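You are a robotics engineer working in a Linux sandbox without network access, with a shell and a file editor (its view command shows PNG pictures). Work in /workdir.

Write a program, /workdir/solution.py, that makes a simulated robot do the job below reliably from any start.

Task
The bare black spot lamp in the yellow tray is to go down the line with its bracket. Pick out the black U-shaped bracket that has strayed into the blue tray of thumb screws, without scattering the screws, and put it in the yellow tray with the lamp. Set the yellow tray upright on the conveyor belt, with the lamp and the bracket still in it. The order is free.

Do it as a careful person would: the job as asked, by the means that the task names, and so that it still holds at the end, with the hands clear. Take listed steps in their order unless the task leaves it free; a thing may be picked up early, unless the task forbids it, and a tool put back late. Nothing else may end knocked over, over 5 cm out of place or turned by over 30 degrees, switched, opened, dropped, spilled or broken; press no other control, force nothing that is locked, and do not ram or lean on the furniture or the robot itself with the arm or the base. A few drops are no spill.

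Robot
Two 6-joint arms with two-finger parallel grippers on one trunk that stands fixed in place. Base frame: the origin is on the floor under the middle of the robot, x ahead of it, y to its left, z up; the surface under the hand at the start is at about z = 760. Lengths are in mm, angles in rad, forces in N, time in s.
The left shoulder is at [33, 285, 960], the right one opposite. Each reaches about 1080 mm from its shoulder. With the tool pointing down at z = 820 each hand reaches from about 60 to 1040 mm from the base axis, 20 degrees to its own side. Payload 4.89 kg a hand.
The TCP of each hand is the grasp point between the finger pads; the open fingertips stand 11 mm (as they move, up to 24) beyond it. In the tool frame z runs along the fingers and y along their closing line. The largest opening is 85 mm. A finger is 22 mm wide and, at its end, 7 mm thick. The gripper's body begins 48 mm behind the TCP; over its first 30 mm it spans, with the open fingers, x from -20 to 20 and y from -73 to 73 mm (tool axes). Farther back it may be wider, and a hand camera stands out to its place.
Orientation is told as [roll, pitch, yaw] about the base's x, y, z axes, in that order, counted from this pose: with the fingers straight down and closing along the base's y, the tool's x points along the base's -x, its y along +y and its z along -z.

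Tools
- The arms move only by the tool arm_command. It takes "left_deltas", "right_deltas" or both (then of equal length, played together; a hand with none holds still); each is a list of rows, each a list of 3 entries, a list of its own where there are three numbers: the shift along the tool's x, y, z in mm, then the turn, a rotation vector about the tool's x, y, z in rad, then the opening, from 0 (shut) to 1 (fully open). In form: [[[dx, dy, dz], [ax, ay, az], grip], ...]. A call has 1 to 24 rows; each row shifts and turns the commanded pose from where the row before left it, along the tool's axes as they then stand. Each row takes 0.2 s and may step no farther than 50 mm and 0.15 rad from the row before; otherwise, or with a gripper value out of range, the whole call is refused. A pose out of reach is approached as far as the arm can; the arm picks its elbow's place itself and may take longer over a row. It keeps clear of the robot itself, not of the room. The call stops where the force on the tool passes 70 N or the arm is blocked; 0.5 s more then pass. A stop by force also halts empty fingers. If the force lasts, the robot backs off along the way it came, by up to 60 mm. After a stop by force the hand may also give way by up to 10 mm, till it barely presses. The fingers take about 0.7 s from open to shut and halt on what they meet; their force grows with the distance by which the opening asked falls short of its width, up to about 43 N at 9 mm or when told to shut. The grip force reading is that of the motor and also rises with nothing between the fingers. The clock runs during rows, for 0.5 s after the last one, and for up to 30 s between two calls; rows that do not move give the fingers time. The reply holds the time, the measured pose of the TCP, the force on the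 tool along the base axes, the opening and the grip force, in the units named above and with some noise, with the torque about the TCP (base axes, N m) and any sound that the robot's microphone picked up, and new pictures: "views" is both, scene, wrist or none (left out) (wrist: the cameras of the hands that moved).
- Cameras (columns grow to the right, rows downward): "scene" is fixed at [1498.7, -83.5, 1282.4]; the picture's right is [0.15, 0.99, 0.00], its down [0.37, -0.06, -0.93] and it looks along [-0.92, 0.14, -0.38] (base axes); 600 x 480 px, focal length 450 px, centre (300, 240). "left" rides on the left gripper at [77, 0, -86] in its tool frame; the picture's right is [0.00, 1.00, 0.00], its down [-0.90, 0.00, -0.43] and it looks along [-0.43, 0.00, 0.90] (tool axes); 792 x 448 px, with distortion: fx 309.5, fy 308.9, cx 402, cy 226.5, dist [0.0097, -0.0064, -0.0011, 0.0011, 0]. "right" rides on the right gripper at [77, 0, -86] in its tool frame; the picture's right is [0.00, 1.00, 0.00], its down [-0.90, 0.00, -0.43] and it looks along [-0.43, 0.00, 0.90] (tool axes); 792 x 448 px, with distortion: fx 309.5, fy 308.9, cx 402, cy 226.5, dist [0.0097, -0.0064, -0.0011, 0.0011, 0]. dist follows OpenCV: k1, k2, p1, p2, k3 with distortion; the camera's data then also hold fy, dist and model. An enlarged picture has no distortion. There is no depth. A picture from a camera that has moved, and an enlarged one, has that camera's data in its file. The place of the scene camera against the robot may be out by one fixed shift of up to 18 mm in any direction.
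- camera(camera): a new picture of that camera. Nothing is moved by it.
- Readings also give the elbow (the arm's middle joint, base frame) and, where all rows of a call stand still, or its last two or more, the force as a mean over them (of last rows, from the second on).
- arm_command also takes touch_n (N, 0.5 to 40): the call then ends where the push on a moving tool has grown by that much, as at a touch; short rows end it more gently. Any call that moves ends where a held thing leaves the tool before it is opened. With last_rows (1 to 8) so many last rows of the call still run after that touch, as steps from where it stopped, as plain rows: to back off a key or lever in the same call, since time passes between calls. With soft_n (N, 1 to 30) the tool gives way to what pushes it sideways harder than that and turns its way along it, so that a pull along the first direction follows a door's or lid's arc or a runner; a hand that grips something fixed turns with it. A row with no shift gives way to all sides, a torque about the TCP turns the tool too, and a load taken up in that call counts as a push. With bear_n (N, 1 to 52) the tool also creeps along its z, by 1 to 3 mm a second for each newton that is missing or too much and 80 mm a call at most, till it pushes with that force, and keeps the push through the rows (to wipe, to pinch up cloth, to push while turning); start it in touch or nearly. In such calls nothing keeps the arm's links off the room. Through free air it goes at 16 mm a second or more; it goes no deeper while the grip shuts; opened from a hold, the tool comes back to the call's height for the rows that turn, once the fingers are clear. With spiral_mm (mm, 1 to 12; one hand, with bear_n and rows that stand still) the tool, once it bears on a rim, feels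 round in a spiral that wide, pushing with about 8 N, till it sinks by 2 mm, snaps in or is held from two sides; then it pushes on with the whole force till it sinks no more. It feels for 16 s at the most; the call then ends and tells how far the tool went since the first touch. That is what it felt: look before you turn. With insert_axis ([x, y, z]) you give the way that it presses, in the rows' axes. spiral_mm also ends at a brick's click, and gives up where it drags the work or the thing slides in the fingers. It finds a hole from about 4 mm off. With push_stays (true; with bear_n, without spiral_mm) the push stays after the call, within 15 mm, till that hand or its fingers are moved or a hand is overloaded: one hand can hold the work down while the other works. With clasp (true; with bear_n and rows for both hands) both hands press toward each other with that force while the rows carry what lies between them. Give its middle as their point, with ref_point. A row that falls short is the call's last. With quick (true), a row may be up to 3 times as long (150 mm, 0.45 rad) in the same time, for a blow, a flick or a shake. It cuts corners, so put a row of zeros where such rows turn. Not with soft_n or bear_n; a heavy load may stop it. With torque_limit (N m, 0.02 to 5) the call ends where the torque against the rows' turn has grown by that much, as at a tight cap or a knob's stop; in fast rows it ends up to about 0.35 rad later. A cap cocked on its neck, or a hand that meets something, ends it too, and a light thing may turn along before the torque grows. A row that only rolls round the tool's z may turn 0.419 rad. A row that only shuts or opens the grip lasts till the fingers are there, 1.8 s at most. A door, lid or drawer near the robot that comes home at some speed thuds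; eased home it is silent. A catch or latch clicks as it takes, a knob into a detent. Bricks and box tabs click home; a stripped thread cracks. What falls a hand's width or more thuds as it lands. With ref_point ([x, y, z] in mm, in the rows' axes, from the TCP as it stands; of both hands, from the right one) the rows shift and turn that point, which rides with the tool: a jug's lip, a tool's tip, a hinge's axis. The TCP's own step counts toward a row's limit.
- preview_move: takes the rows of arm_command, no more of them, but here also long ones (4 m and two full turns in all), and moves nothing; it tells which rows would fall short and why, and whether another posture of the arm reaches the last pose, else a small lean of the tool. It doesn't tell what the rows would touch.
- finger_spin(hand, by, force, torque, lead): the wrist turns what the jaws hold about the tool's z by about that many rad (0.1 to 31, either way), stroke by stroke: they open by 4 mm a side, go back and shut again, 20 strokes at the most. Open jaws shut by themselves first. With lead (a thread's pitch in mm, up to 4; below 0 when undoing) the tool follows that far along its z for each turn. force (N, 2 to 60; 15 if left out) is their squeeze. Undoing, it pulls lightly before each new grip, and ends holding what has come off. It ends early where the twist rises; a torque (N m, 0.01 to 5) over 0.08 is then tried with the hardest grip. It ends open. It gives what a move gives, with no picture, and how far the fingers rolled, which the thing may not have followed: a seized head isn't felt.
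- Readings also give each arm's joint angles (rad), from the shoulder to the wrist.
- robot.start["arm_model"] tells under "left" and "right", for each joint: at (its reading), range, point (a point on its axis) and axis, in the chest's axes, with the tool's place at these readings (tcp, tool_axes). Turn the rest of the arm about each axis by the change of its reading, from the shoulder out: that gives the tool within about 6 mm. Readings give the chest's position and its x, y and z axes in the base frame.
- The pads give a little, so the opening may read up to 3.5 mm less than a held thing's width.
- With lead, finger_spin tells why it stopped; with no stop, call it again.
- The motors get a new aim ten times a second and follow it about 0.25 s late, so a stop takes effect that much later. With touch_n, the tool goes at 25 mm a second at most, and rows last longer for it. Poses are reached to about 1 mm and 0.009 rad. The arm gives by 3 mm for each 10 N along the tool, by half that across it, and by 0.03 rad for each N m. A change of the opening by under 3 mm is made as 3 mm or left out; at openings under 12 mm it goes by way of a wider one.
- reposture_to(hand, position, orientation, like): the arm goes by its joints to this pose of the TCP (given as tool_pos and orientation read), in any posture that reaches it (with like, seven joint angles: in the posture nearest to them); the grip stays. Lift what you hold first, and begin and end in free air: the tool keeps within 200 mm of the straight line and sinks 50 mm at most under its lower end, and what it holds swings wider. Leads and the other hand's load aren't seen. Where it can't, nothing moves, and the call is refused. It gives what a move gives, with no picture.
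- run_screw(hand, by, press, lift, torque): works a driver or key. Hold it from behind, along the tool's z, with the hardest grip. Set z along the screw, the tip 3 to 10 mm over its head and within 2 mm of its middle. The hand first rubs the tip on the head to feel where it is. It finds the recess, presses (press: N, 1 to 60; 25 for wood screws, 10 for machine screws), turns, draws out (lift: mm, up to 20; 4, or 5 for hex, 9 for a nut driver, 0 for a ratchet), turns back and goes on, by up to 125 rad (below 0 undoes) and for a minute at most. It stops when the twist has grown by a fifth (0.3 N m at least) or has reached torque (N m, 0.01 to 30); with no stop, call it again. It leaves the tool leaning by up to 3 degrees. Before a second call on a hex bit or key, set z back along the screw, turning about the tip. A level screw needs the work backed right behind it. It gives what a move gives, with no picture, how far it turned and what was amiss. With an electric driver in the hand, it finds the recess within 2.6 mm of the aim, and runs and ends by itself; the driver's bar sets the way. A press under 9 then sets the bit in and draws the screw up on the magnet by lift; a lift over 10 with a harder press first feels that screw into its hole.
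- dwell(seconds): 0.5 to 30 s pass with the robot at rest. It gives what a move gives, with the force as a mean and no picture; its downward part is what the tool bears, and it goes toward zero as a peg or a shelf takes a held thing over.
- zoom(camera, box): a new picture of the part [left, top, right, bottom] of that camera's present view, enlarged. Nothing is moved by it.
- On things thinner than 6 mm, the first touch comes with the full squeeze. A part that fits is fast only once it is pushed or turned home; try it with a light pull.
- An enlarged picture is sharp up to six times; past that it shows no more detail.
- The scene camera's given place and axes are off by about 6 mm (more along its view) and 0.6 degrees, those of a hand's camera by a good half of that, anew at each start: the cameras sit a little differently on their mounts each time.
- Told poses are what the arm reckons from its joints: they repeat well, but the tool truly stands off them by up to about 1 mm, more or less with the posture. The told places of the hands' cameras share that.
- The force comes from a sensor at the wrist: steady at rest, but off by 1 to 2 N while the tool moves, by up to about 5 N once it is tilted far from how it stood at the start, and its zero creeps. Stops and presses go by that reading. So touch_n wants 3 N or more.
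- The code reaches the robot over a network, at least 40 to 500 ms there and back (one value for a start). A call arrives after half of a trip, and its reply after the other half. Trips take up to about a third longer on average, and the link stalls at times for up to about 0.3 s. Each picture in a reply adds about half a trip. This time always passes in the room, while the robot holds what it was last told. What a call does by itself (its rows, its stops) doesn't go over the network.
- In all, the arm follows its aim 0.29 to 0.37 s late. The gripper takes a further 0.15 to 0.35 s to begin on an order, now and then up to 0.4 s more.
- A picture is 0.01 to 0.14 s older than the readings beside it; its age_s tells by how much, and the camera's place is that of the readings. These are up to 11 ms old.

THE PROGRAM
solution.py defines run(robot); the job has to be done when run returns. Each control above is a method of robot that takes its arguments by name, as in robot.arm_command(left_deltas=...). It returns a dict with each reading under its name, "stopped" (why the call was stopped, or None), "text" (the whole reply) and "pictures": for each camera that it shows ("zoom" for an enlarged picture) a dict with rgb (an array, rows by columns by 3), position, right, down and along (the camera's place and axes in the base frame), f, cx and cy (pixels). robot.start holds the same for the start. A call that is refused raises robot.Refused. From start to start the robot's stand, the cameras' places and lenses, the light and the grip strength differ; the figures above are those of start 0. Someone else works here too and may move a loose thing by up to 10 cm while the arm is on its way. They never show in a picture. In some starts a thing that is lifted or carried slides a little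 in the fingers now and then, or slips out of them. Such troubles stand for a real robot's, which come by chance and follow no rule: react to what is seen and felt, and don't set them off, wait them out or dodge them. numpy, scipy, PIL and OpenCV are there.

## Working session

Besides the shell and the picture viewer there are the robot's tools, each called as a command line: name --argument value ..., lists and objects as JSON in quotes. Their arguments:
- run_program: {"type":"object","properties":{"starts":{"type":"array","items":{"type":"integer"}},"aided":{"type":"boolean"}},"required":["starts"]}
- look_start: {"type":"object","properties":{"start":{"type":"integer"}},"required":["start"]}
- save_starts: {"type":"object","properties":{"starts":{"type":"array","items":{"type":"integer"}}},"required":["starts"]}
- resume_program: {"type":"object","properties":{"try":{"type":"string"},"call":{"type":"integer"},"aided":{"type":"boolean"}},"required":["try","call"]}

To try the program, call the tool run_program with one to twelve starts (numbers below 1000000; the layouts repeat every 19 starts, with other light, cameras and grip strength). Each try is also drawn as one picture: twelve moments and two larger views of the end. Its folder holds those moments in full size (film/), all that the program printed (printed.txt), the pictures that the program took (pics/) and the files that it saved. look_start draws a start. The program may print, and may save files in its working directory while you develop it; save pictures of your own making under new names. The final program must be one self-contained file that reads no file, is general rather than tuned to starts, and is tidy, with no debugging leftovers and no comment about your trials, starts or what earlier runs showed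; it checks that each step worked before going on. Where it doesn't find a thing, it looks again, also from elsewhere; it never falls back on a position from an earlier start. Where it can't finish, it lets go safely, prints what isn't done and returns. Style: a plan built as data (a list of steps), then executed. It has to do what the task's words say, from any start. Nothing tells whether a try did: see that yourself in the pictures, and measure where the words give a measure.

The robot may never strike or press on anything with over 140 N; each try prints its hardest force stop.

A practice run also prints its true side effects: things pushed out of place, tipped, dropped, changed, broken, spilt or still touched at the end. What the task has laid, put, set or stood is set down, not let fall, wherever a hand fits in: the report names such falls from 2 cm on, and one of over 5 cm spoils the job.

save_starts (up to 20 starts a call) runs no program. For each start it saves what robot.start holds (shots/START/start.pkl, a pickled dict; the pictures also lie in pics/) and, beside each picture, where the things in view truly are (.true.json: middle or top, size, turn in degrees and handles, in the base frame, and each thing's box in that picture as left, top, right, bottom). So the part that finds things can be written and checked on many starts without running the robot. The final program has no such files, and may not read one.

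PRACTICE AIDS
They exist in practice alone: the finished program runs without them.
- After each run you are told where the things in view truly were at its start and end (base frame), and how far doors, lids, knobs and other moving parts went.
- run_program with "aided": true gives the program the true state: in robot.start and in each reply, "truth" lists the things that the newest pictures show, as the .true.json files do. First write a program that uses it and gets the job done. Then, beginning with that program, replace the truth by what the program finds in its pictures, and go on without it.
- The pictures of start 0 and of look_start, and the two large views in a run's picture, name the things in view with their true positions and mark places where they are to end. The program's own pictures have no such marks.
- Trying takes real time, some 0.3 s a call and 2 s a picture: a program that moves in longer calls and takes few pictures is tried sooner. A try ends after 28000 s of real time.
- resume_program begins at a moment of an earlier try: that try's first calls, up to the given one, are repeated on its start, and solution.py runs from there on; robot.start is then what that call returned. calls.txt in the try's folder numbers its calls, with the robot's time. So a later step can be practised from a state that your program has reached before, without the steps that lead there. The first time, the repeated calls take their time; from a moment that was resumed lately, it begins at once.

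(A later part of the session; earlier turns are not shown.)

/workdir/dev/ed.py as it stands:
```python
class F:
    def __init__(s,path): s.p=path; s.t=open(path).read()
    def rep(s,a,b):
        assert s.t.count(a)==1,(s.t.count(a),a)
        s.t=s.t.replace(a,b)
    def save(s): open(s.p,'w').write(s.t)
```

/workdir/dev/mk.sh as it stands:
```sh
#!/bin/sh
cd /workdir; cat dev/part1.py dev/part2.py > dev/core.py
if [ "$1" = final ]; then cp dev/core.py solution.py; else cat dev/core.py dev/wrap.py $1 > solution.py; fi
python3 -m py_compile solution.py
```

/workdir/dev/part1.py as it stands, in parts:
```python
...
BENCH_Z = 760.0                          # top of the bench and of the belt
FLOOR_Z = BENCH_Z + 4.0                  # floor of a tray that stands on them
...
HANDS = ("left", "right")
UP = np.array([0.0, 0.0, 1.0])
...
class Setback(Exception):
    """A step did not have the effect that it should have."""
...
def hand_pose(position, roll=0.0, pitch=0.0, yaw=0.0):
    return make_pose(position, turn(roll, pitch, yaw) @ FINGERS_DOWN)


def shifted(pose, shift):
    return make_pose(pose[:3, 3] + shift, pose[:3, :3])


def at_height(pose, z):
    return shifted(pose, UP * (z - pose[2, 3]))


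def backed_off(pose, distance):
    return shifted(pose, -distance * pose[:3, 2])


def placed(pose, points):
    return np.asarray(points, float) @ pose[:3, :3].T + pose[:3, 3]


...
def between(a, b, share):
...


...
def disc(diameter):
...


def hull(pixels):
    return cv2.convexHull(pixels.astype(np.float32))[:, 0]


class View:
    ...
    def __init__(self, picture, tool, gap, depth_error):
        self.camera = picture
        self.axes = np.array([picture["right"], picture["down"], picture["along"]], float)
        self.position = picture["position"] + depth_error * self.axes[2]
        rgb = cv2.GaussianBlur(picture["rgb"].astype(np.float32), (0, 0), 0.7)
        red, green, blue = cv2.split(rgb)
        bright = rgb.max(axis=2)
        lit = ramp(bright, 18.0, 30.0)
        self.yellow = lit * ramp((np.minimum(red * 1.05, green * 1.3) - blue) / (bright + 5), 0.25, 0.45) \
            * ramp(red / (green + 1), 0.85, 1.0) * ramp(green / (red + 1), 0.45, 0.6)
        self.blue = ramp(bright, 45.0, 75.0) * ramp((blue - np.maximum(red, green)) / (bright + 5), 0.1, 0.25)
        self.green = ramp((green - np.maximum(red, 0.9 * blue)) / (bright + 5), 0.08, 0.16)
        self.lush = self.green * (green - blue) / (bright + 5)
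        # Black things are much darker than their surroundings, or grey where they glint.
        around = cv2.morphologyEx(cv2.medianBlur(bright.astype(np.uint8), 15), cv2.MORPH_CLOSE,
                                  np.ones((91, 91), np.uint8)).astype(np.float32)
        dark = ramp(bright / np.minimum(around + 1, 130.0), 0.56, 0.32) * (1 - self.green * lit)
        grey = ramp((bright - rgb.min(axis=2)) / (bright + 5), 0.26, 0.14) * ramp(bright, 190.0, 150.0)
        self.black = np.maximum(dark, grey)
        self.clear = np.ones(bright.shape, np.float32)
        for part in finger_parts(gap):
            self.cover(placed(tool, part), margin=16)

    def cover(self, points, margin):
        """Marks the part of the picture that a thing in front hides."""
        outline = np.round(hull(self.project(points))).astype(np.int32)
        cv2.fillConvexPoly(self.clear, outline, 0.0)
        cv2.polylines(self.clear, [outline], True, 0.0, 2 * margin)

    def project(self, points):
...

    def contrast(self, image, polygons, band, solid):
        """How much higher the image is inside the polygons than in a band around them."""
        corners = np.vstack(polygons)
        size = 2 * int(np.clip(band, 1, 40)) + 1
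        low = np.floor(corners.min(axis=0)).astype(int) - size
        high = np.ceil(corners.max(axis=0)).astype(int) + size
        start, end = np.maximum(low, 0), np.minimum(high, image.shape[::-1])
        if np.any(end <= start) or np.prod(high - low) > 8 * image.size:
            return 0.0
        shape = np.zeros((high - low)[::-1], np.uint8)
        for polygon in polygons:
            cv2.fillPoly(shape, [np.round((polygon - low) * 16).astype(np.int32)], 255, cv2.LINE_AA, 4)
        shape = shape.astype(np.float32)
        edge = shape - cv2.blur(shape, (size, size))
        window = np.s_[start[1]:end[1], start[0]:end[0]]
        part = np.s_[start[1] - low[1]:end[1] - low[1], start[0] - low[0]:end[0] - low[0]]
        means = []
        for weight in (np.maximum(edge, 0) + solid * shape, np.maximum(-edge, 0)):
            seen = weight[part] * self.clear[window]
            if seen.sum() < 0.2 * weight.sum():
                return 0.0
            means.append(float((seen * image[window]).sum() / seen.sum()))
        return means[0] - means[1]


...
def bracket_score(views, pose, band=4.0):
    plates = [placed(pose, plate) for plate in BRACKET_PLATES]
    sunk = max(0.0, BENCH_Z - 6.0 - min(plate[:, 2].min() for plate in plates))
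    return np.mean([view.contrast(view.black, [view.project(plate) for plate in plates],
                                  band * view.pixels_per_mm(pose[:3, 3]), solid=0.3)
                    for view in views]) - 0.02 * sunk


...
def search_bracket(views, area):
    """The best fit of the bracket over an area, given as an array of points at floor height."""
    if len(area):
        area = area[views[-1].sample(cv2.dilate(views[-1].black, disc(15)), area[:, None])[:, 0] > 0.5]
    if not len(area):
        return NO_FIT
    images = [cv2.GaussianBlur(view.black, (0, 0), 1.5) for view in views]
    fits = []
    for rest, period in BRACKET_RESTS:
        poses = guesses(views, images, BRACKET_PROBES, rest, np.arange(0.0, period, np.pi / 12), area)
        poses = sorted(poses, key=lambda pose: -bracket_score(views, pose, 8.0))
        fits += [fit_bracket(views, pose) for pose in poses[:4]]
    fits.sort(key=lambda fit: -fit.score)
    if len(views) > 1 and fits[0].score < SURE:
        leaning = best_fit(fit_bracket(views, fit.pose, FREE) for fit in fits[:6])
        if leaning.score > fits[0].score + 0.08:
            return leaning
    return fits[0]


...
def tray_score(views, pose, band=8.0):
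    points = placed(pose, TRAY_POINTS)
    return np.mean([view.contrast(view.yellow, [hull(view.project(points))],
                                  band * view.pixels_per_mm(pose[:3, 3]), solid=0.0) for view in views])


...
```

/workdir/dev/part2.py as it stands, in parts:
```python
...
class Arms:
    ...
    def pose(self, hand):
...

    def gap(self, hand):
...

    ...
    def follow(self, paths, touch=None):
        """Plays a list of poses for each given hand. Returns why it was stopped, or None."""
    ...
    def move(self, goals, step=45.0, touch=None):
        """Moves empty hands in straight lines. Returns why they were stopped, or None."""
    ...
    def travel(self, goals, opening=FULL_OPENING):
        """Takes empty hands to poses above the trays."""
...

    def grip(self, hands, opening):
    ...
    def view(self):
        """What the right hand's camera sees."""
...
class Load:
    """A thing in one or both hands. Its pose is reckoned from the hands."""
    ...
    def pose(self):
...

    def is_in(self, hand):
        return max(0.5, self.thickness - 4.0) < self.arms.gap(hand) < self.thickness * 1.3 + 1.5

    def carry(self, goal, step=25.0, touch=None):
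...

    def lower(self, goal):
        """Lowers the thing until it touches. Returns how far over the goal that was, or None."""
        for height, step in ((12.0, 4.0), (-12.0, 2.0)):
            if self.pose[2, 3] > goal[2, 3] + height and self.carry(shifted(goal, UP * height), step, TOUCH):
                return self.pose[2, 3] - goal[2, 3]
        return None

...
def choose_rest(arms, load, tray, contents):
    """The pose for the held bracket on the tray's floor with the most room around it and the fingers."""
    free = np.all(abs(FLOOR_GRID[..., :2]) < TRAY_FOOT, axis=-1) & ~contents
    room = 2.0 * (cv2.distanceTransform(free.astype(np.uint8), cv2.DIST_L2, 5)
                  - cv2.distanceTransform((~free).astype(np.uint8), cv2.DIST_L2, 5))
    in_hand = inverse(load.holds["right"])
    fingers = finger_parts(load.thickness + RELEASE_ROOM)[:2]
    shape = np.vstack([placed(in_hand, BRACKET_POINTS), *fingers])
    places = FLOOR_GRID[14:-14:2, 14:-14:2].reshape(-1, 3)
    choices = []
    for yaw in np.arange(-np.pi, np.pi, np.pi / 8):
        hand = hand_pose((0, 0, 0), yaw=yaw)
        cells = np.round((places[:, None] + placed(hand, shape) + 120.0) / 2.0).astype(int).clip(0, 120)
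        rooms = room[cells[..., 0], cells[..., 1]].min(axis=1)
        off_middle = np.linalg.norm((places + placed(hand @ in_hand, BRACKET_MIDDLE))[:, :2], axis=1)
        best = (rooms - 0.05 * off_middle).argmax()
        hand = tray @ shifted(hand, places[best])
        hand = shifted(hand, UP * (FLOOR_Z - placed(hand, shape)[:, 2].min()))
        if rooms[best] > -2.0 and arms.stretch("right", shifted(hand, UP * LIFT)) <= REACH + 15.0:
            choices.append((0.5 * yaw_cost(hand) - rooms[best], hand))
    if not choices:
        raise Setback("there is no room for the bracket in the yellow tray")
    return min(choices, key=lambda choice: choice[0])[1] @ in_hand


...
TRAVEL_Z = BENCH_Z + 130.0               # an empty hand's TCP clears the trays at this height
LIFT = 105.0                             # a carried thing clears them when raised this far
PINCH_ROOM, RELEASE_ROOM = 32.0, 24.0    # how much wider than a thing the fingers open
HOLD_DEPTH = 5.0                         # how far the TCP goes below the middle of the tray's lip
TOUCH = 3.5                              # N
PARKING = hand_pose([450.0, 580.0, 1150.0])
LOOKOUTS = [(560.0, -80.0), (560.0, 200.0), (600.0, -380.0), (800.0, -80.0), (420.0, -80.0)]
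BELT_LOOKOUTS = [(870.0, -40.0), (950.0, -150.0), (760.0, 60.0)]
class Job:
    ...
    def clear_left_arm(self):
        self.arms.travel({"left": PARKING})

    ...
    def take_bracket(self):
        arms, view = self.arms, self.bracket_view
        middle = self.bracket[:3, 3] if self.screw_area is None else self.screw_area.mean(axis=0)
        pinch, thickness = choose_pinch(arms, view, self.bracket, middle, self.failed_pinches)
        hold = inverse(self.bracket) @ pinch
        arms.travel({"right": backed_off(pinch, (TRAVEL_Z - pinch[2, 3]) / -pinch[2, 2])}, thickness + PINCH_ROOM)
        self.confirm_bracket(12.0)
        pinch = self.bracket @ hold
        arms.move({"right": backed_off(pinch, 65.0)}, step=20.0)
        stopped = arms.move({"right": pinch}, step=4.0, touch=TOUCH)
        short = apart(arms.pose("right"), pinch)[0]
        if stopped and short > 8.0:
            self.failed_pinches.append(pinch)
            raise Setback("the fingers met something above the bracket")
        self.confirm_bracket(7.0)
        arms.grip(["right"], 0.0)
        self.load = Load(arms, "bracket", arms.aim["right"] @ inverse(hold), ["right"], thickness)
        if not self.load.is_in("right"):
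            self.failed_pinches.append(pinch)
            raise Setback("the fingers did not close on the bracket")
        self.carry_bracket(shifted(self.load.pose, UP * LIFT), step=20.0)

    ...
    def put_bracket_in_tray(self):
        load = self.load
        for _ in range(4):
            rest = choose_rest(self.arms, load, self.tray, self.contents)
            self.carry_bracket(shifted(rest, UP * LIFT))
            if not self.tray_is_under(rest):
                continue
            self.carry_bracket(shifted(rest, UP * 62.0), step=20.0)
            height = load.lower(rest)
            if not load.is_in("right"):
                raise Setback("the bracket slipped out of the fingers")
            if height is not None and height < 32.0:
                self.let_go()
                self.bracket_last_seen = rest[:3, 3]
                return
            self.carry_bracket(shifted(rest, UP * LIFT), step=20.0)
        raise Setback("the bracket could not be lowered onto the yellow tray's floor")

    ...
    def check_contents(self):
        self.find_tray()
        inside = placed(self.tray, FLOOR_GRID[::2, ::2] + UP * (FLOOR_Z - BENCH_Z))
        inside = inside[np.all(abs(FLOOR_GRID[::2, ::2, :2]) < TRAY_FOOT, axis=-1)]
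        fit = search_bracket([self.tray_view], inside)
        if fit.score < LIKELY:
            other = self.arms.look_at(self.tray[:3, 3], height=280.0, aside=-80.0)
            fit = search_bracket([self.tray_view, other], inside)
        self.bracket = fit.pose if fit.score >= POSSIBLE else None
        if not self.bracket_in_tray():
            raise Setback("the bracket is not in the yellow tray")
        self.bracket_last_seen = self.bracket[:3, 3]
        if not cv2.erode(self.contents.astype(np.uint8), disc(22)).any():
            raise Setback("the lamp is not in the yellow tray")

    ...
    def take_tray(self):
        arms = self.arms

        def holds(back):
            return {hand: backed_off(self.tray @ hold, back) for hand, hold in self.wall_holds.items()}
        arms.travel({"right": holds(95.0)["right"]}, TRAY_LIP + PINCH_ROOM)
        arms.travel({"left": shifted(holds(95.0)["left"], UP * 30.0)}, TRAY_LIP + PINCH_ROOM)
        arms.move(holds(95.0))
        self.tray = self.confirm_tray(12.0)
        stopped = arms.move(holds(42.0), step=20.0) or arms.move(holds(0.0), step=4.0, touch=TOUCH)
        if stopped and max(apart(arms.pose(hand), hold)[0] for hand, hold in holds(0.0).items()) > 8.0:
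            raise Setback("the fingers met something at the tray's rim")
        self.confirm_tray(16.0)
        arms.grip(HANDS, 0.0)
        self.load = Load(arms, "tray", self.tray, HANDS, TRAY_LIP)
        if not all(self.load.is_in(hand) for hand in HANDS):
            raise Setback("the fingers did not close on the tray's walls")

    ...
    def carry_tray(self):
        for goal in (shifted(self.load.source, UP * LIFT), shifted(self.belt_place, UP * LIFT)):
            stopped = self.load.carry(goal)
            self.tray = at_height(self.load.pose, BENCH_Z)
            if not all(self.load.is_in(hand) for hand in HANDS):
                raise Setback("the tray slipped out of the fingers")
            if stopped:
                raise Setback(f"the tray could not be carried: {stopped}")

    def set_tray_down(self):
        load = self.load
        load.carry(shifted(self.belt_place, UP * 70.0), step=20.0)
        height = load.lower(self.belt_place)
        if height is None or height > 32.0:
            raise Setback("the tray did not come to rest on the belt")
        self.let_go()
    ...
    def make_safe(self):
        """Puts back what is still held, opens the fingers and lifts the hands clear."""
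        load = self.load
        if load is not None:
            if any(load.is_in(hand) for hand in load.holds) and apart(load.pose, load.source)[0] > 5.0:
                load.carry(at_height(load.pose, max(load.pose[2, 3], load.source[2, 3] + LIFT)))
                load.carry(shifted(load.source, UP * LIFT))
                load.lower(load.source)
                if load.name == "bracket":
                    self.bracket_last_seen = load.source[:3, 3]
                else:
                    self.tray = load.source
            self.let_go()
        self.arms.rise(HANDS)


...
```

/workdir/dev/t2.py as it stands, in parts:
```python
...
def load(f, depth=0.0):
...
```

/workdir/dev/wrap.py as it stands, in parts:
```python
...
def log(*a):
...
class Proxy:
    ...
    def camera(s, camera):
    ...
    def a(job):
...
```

```bash
cd /workdir && python3 - <<'EOF'
import sys; sys.path.insert(0,'dev')
from ed import F
f=F('dev/part1.py')
f.rep('''            self.cover(placed(tool, part), margin=16)

''','''            self.cover(placed(tool, part), margin=16)
        # Black things without the bulky ones, such as a lamp.
        radius = 22.0 * picture["f"] * -self.axes[2, 2] / max(self.position[2] - FLOOR_Z - 55.0, 40.0)
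        solid = cv2.morphologyEx((self.black * self.clear > 0.4).astype(np.uint8), cv2.MORPH_CLOSE, disc(4))
        self.slender = self.black * (depth_inside(depth_inside(solid) < radius) > 1.25 * radius)

''')
f.rep('''def hull(pixels):''','''def depth_inside(mask):
    """For each cell of a mask, the distance to the nearest cell outside it."""
    return cv2.distanceTransform(mask.astype(np.uint8), cv2.DIST_L2, 5)


def hull(pixels):''')
f.rep("view.contrast(view.black, [view.project(plate)","view.contrast(view.slender, [view.project(plate)")
f.rep("cv2.dilate(views[-1].black, disc(15))","cv2.dilate(views[-1].slender, disc(15))")
f.rep("cv2.GaussianBlur(view.black, (0, 0), 1.5)","cv2.GaussianBlur(view.slender, (0, 0), 1.5)")
f.save()
f=F('dev/part2.py')
f.rep('''    room = 2.0 * (cv2.distanceTransform(free.astype(np.uint8), cv2.DIST_L2, 5)
                  - cv2.distanceTransform((~free).astype(np.uint8), cv2.DIST_L2, 5))
''','''    room = 2.0 * (depth_inside(free) - depth_inside(~free))
''')
f.rep("if not cv2.erode(self.contents.astype(np.uint8), disc(22)).any():","if 2.0 * depth_inside(self.contents).max() < 22.0:")
f.save()
EOF
dev/mk.sh; python3 dev/t5.py
cat > dev/t6.py <<'EOF'
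import sys; sys.path.insert(0,'dev')
from t2 import *
def im(v): return np.hstack([v.camera['rgb'][:,:,::-1],np.dstack([v.slender,v.slender,v.black])*255]).astype(np.uint8)
if __name__=='__main__':
    cv2.imwrite('pics/a.jpg',np.vstack([im(load(f)[0]) for f in sys.argv[1:]]))
EOF
python3 dev/t6.py runs/009_start107/c011_right.pkl runs/009_start107/c048_right.pkl runs/009_start107/c016_right.pkl
```

```text
runs/009_start101 ['c005 0.07 [-38.  60.  18.]', 'c029 0.69 [40. 30.  4.]', 'c048 0.62 [40. 29.  4.]']
runs/009_start102 ['c005 0.00 None', 'c029 0.69 [41. 35.  4.]', 'c048 0.66 [41. 35.  4.]']
runs/009_start103 ['c005 0.11 [-58.  64.  18.]', 'c029 0.68 [42. 33.  4.]', 'c048 0.60 [42. 32.  4.]']
runs/009_start104 ['c005 0.05 [-77. -52.  42.]', 'c028 0.65 [40. 26.  4.]', 'c047 0.59 [40. 25.  4.]']
runs/009_start105 ['c005 0.16 [-42.  59.  18.]', 'c029 0.76 [44.  2.  4.]', 'c048 0.69 [44.  2.  4.]']
runs/009_start106 ['c005 0.10 [-39.  60.  18.]', 'c029 0.70 [40. 30.  4.]', 'c048 0.60 [42. 30.  4.]']
runs/009_start107 ['c005 0.00 None', 'c029 0.66 [41. 34.  4.]', 'c050 0.64 [42. 33.  4.]']
runs/009_start108 ['c005 0.08 [-76. -44.  42.]', 'c029 0.69 [41. 34.  4.]', 'c048 0.59 [41. 33.  4.]']
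runs/009_start109 ['c005 0.11 [-62. -44.  42.]', 'c029 0.69 [41. 35.  4.]', 'c048 0.64 [42. 34.  4.]']
runs/009_start110 ['c005 0.12 [-59.  64.  18.]', 'c029 0.72 [45.  2.  4.]', 'c048 0.63 [46.  2.  4.]']
runs/009_start111 ['c005 0.15 [-57.  64.  18.]', 'c029 0.75 [40. 32.  4.]', 'c048 0.72 [41. 32.  4.]']
runs/009_start112 ['c005 0.11 [-69. -46.  42.]', 'c029 0.74 [41. 31.  4.]', 'c048 0.61 [42. 30.  4.]']
```

View /workdir/pics/a.jpg

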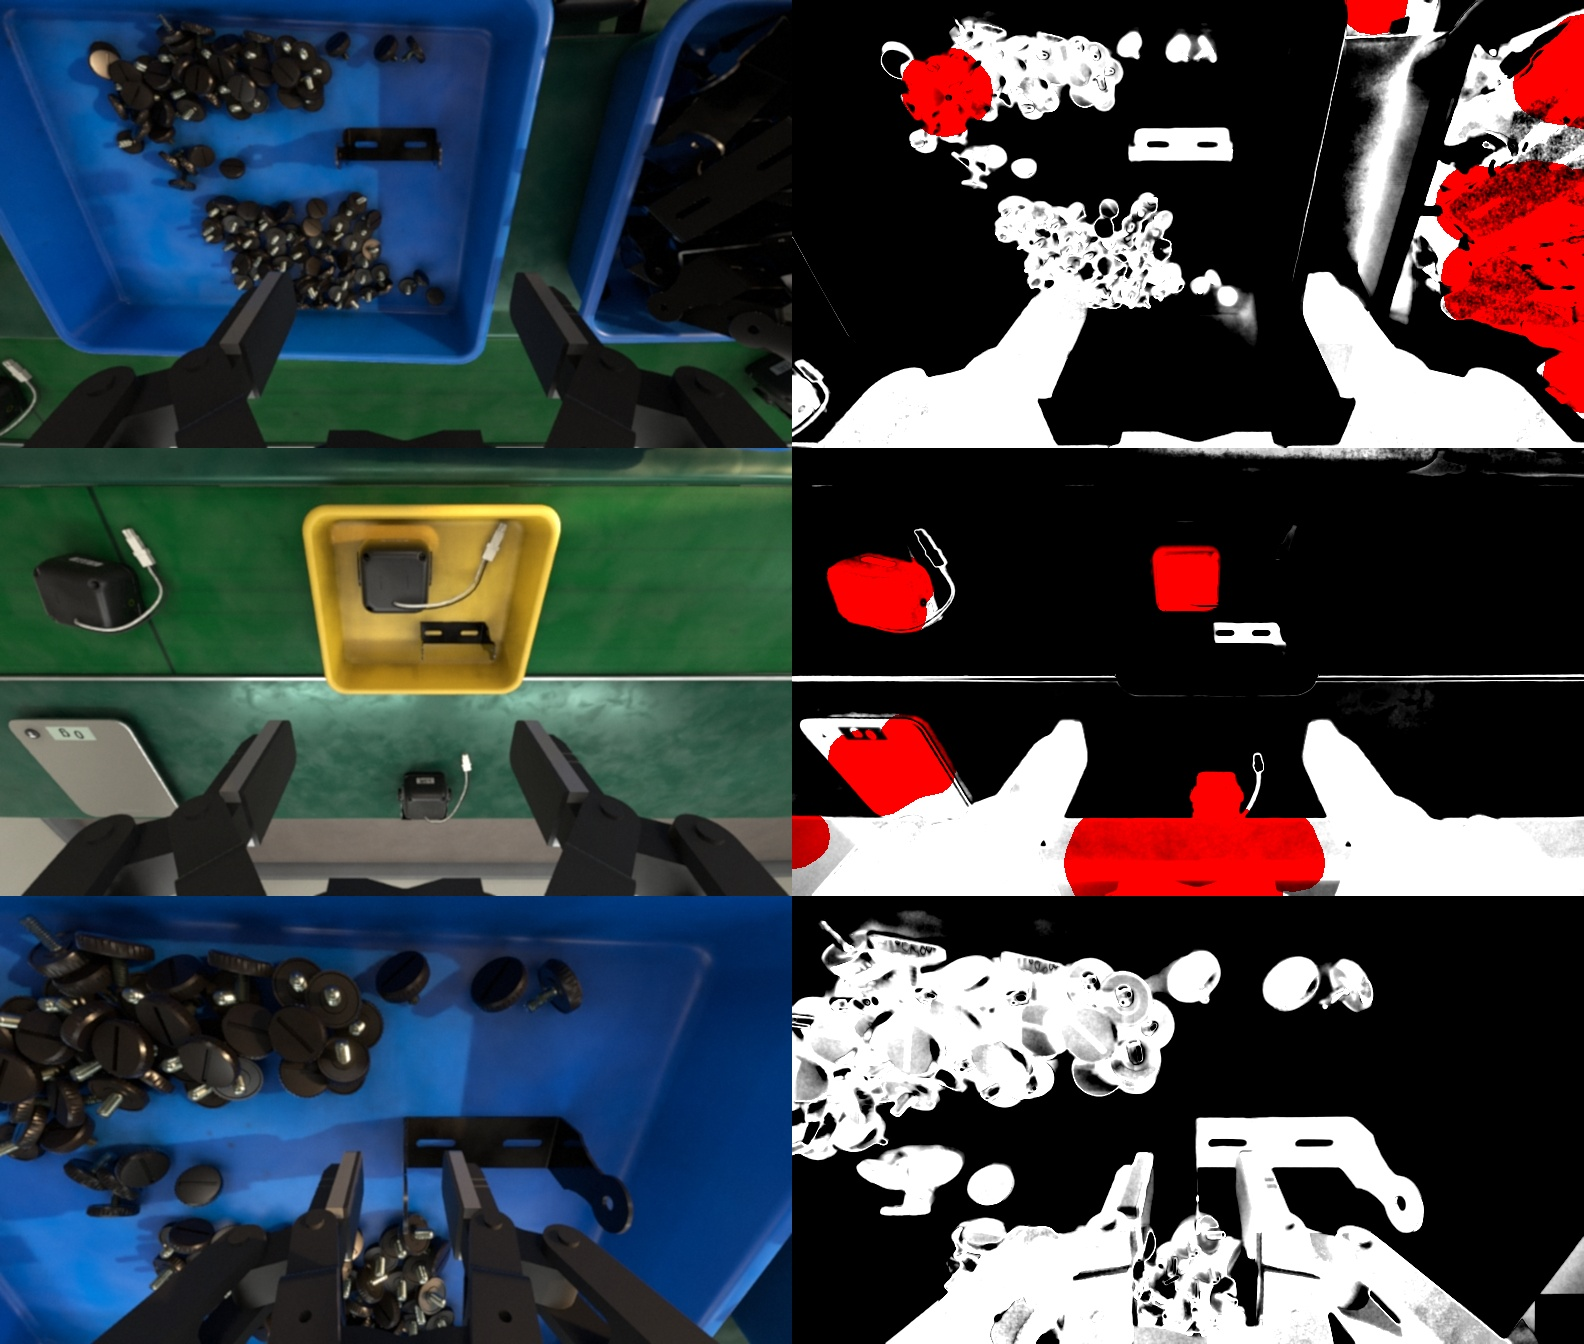

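```bash
cd /workdir && python3 - <<'EOF'
import sys; sys.path.insert(0,'dev')
from ed import F
f=F('dev/part1.py')
f.rep('''    def contrast(self, image, polygons, band, solid):
        """How much higher the image is inside the polygons than in a band around them."""
''','''    def contrast(self, inner, outer, polygons, band, solid):
        """The mean of one map inside the polygons, less that of another in a band around them."""
''')
f.rep("np.minimum(high, image.shape[::-1])","np.minimum(high, inner.shape[::-1])")
f.rep("> 8 * image.size","> 8 * inner.size")
f.rep("for weight in (np.maximum(edge, 0) + solid * shape, np.maximum(-edge, 0)):","for image, weight in ((inner, np.maximum(edge, 0) + solid * shape), (outer, np.maximum(-edge, 0))):")
f.rep("view.contrast(view.slender, [view","view.contrast(view.slender, view.black, [view")
f.rep("view.contrast(view.yellow, [hull","view.contrast(view.yellow, view.yellow, [hull")
f.save()
f=F('dev/part2.py')
f.rep('''    def lower(self, goal):
        """Lowers the thing until it touches. Returns how far over the goal that was, or None."""
        for height, step in ((12.0, 4.0), (-12.0, 2.0)):
            if self.pose[2, 3] > goal[2, 3] + height and self.carry(shifted(goal, UP * height), step, TOUCH):
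''','''    def lower(self, goal, touch):
        """Lowers the thing until it touches. Returns how far over the goal that was, or None."""
        for height, step in ((12.0, 4.0), (-12.0, 2.0)):
            if self.pose[2, 3] > goal[2, 3] + height and self.carry(shifted(goal, UP * height), step, touch):
''')
f.rep("height = load.lower(rest)","height = load.lower(rest, TOUCH)")
f.rep("load.lower(load.source)","load.lower(load.source, TOUCH)")
f.rep('''TOUCH = 3.5                              # N
PARKING = hand_pose([450.0, 580.0, 1150.0])
''','''TOUCH, FIRM_TOUCH = 3.5, 10.0            # N
PARKING = {"left": hand_pose([450.0, 580.0, 1150.0]), "right": hand_pose([500.0, -560.0, 1150.0])}
''')
f.rep('''LIFT = 105.0                             # a carried thing clears them when raised this far
''','''LIFT = 105.0                             # a carried thing clears them when raised this far,
SAGGING_LIFT = 180.0                     # and a tray that hangs from one hand when raised this far
''')
f.rep('self.arms.travel({"left": PARKING})','self.arms.travel({"left": PARKING["left"]})')
f.rep('''        for goal in (shifted(self.load.source, UP * LIFT), shifted(self.belt_place, UP * LIFT)):
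            stopped = self.load.carry(goal)
            self.tray = at_height(self.load.pose, BENCH_Z)
            if not all(self.load.is_in(hand) for hand in HANDS):
                raise Setback("the tray slipped out of the fingers")
            if stopped:
                raise Setback(f"the tray could not be carried: {stopped}")

    def set_tray_down(self):
        load = self.load
        load.carry(shifted(self.belt_place, UP * 70.0), step=20.0)
        height = load.lower(self.belt_place)
        if height is None or height > 32.0:
''','''        """Up, then across. If one hand loses its hold, it gets out of the way and the other goes on."""
        load = self.load
        for lift in (LIFT, SAGGING_LIFT):
            stopped = load.carry(at_height(load.pose, BENCH_Z + lift))
            if not stopped and not load.empty_hands():
                stopped = load.carry(shifted(self.belt_place, UP * lift))
            self.tray = at_height(load.pose, BENCH_Z)
            empty = load.empty_hands()
            if len(empty) == len(load.holds):
                raise Setback("the tray slipped out of the fingers")
            if not empty:
                break
            del load.holds[empty[0]]
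            self.arms.move({empty[0]: backed_off(self.arms.aim[empty[0]], 60.0)}, step=20.0)
            self.arms.travel({empty[0]: PARKING[empty[0]]})
        if stopped:
            raise Setback(f"the tray could not be carried: {stopped}")

    def set_tray_down(self):
        load = self.load
        height = load.lower(self.belt_place, TOUCH)
        if height is not None and height > 10.0:
            # A tray that hangs askew touches with one edge first.
            height = load.lower(self.belt_place, FIRM_TOUCH)
        if height is None or height > 32.0:
''')
f.rep('''    def is_in(self, hand):
        return max(0.5, self.thickness - 4.0) < self.arms.gap(hand) < self.thickness * 1.3 + 1.5
''','''    def empty_hands(self):
        """The hands whose opening says that they do not hold the thing."""
        low, high = max(0.5, self.thickness - 4.0), self.thickness * 1.3 + 1.5
        return [hand for hand in self.holds if not low < self.arms.gap(hand) < high]
''')
f.t=f.t.replace('not self.load.is_in("right")','self.load.empty_hands()').replace('not load.is_in("right")','load.empty_hands()')
f.rep("if not all(self.load.is_in(hand) for hand in HANDS):","if self.load.empty_hands():")
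f.rep("if any(load.is_in(hand) for hand in load.holds) and","if len(load.empty_hands()) < len(load.holds) and")
f.save()
EOF
grep -n "is_in" dev/part2.py
cat > dev/sab1.py <<'EOF'

# ===== sabotage: drop the bracket on its way =====
import os
def sabotage(p):
    log('CWD', os.getcwd())
    rng=np.random.default_rng(int(abs(p.start['left_tool_pos'][0]*1000+p.start['right_tool_pos'][1]*77)))
    orig=Load.carry; st={'n':0}
    share=rng.uniform(0.0,1.0)
    def carry(self,goal,step=25.0,touch=None):
        if self.name=='bracket':
            st['n']+=1
            if st['n']==2:
                log('SABOTAGE drop at share %.2f'%share); print('drop at share %.2f'%share)
                orig(self,between(self.pose,goal,share),step)
                a=self.arms
                a.opening['right']=8.0
                a.follow({'right':[shifted(a.aim['right'],(0,-25.0*(i+1),0)) for i in range(3)]})
                a.grip(['right'],0.0)
                return 'the held thing left the tool'
        return orig(self,goal,step,touch)
    Load.carry=carry
EOF
dev/mk.sh dev/sab1.py; python3 dev/t5.py | head -4
```

```text
runs/009_start101 ['c005 0.07 [-38.  60.  18.]', 'c029 0.69 [40. 30.  4.]', 'c048 0.62 [40. 29.  4.]']
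runs/009_start102 ['c005 0.00 None', 'c029 0.69 [41. 35.  4.]', 'c048 0.66 [41. 35.  4.]']
runs/009_start103 ['c005 0.11 [-58.  64.  18.]', 'c029 0.68 [42. 33.  4.]', 'c048 0.60 [42. 32.  4.]']
runs/009_start104 ['c005 0.05 [-69.  69.  18.]', 'c028 0.65 [40. 26.  4.]', 'c047 0.59 [40. 25.  4.]']
```

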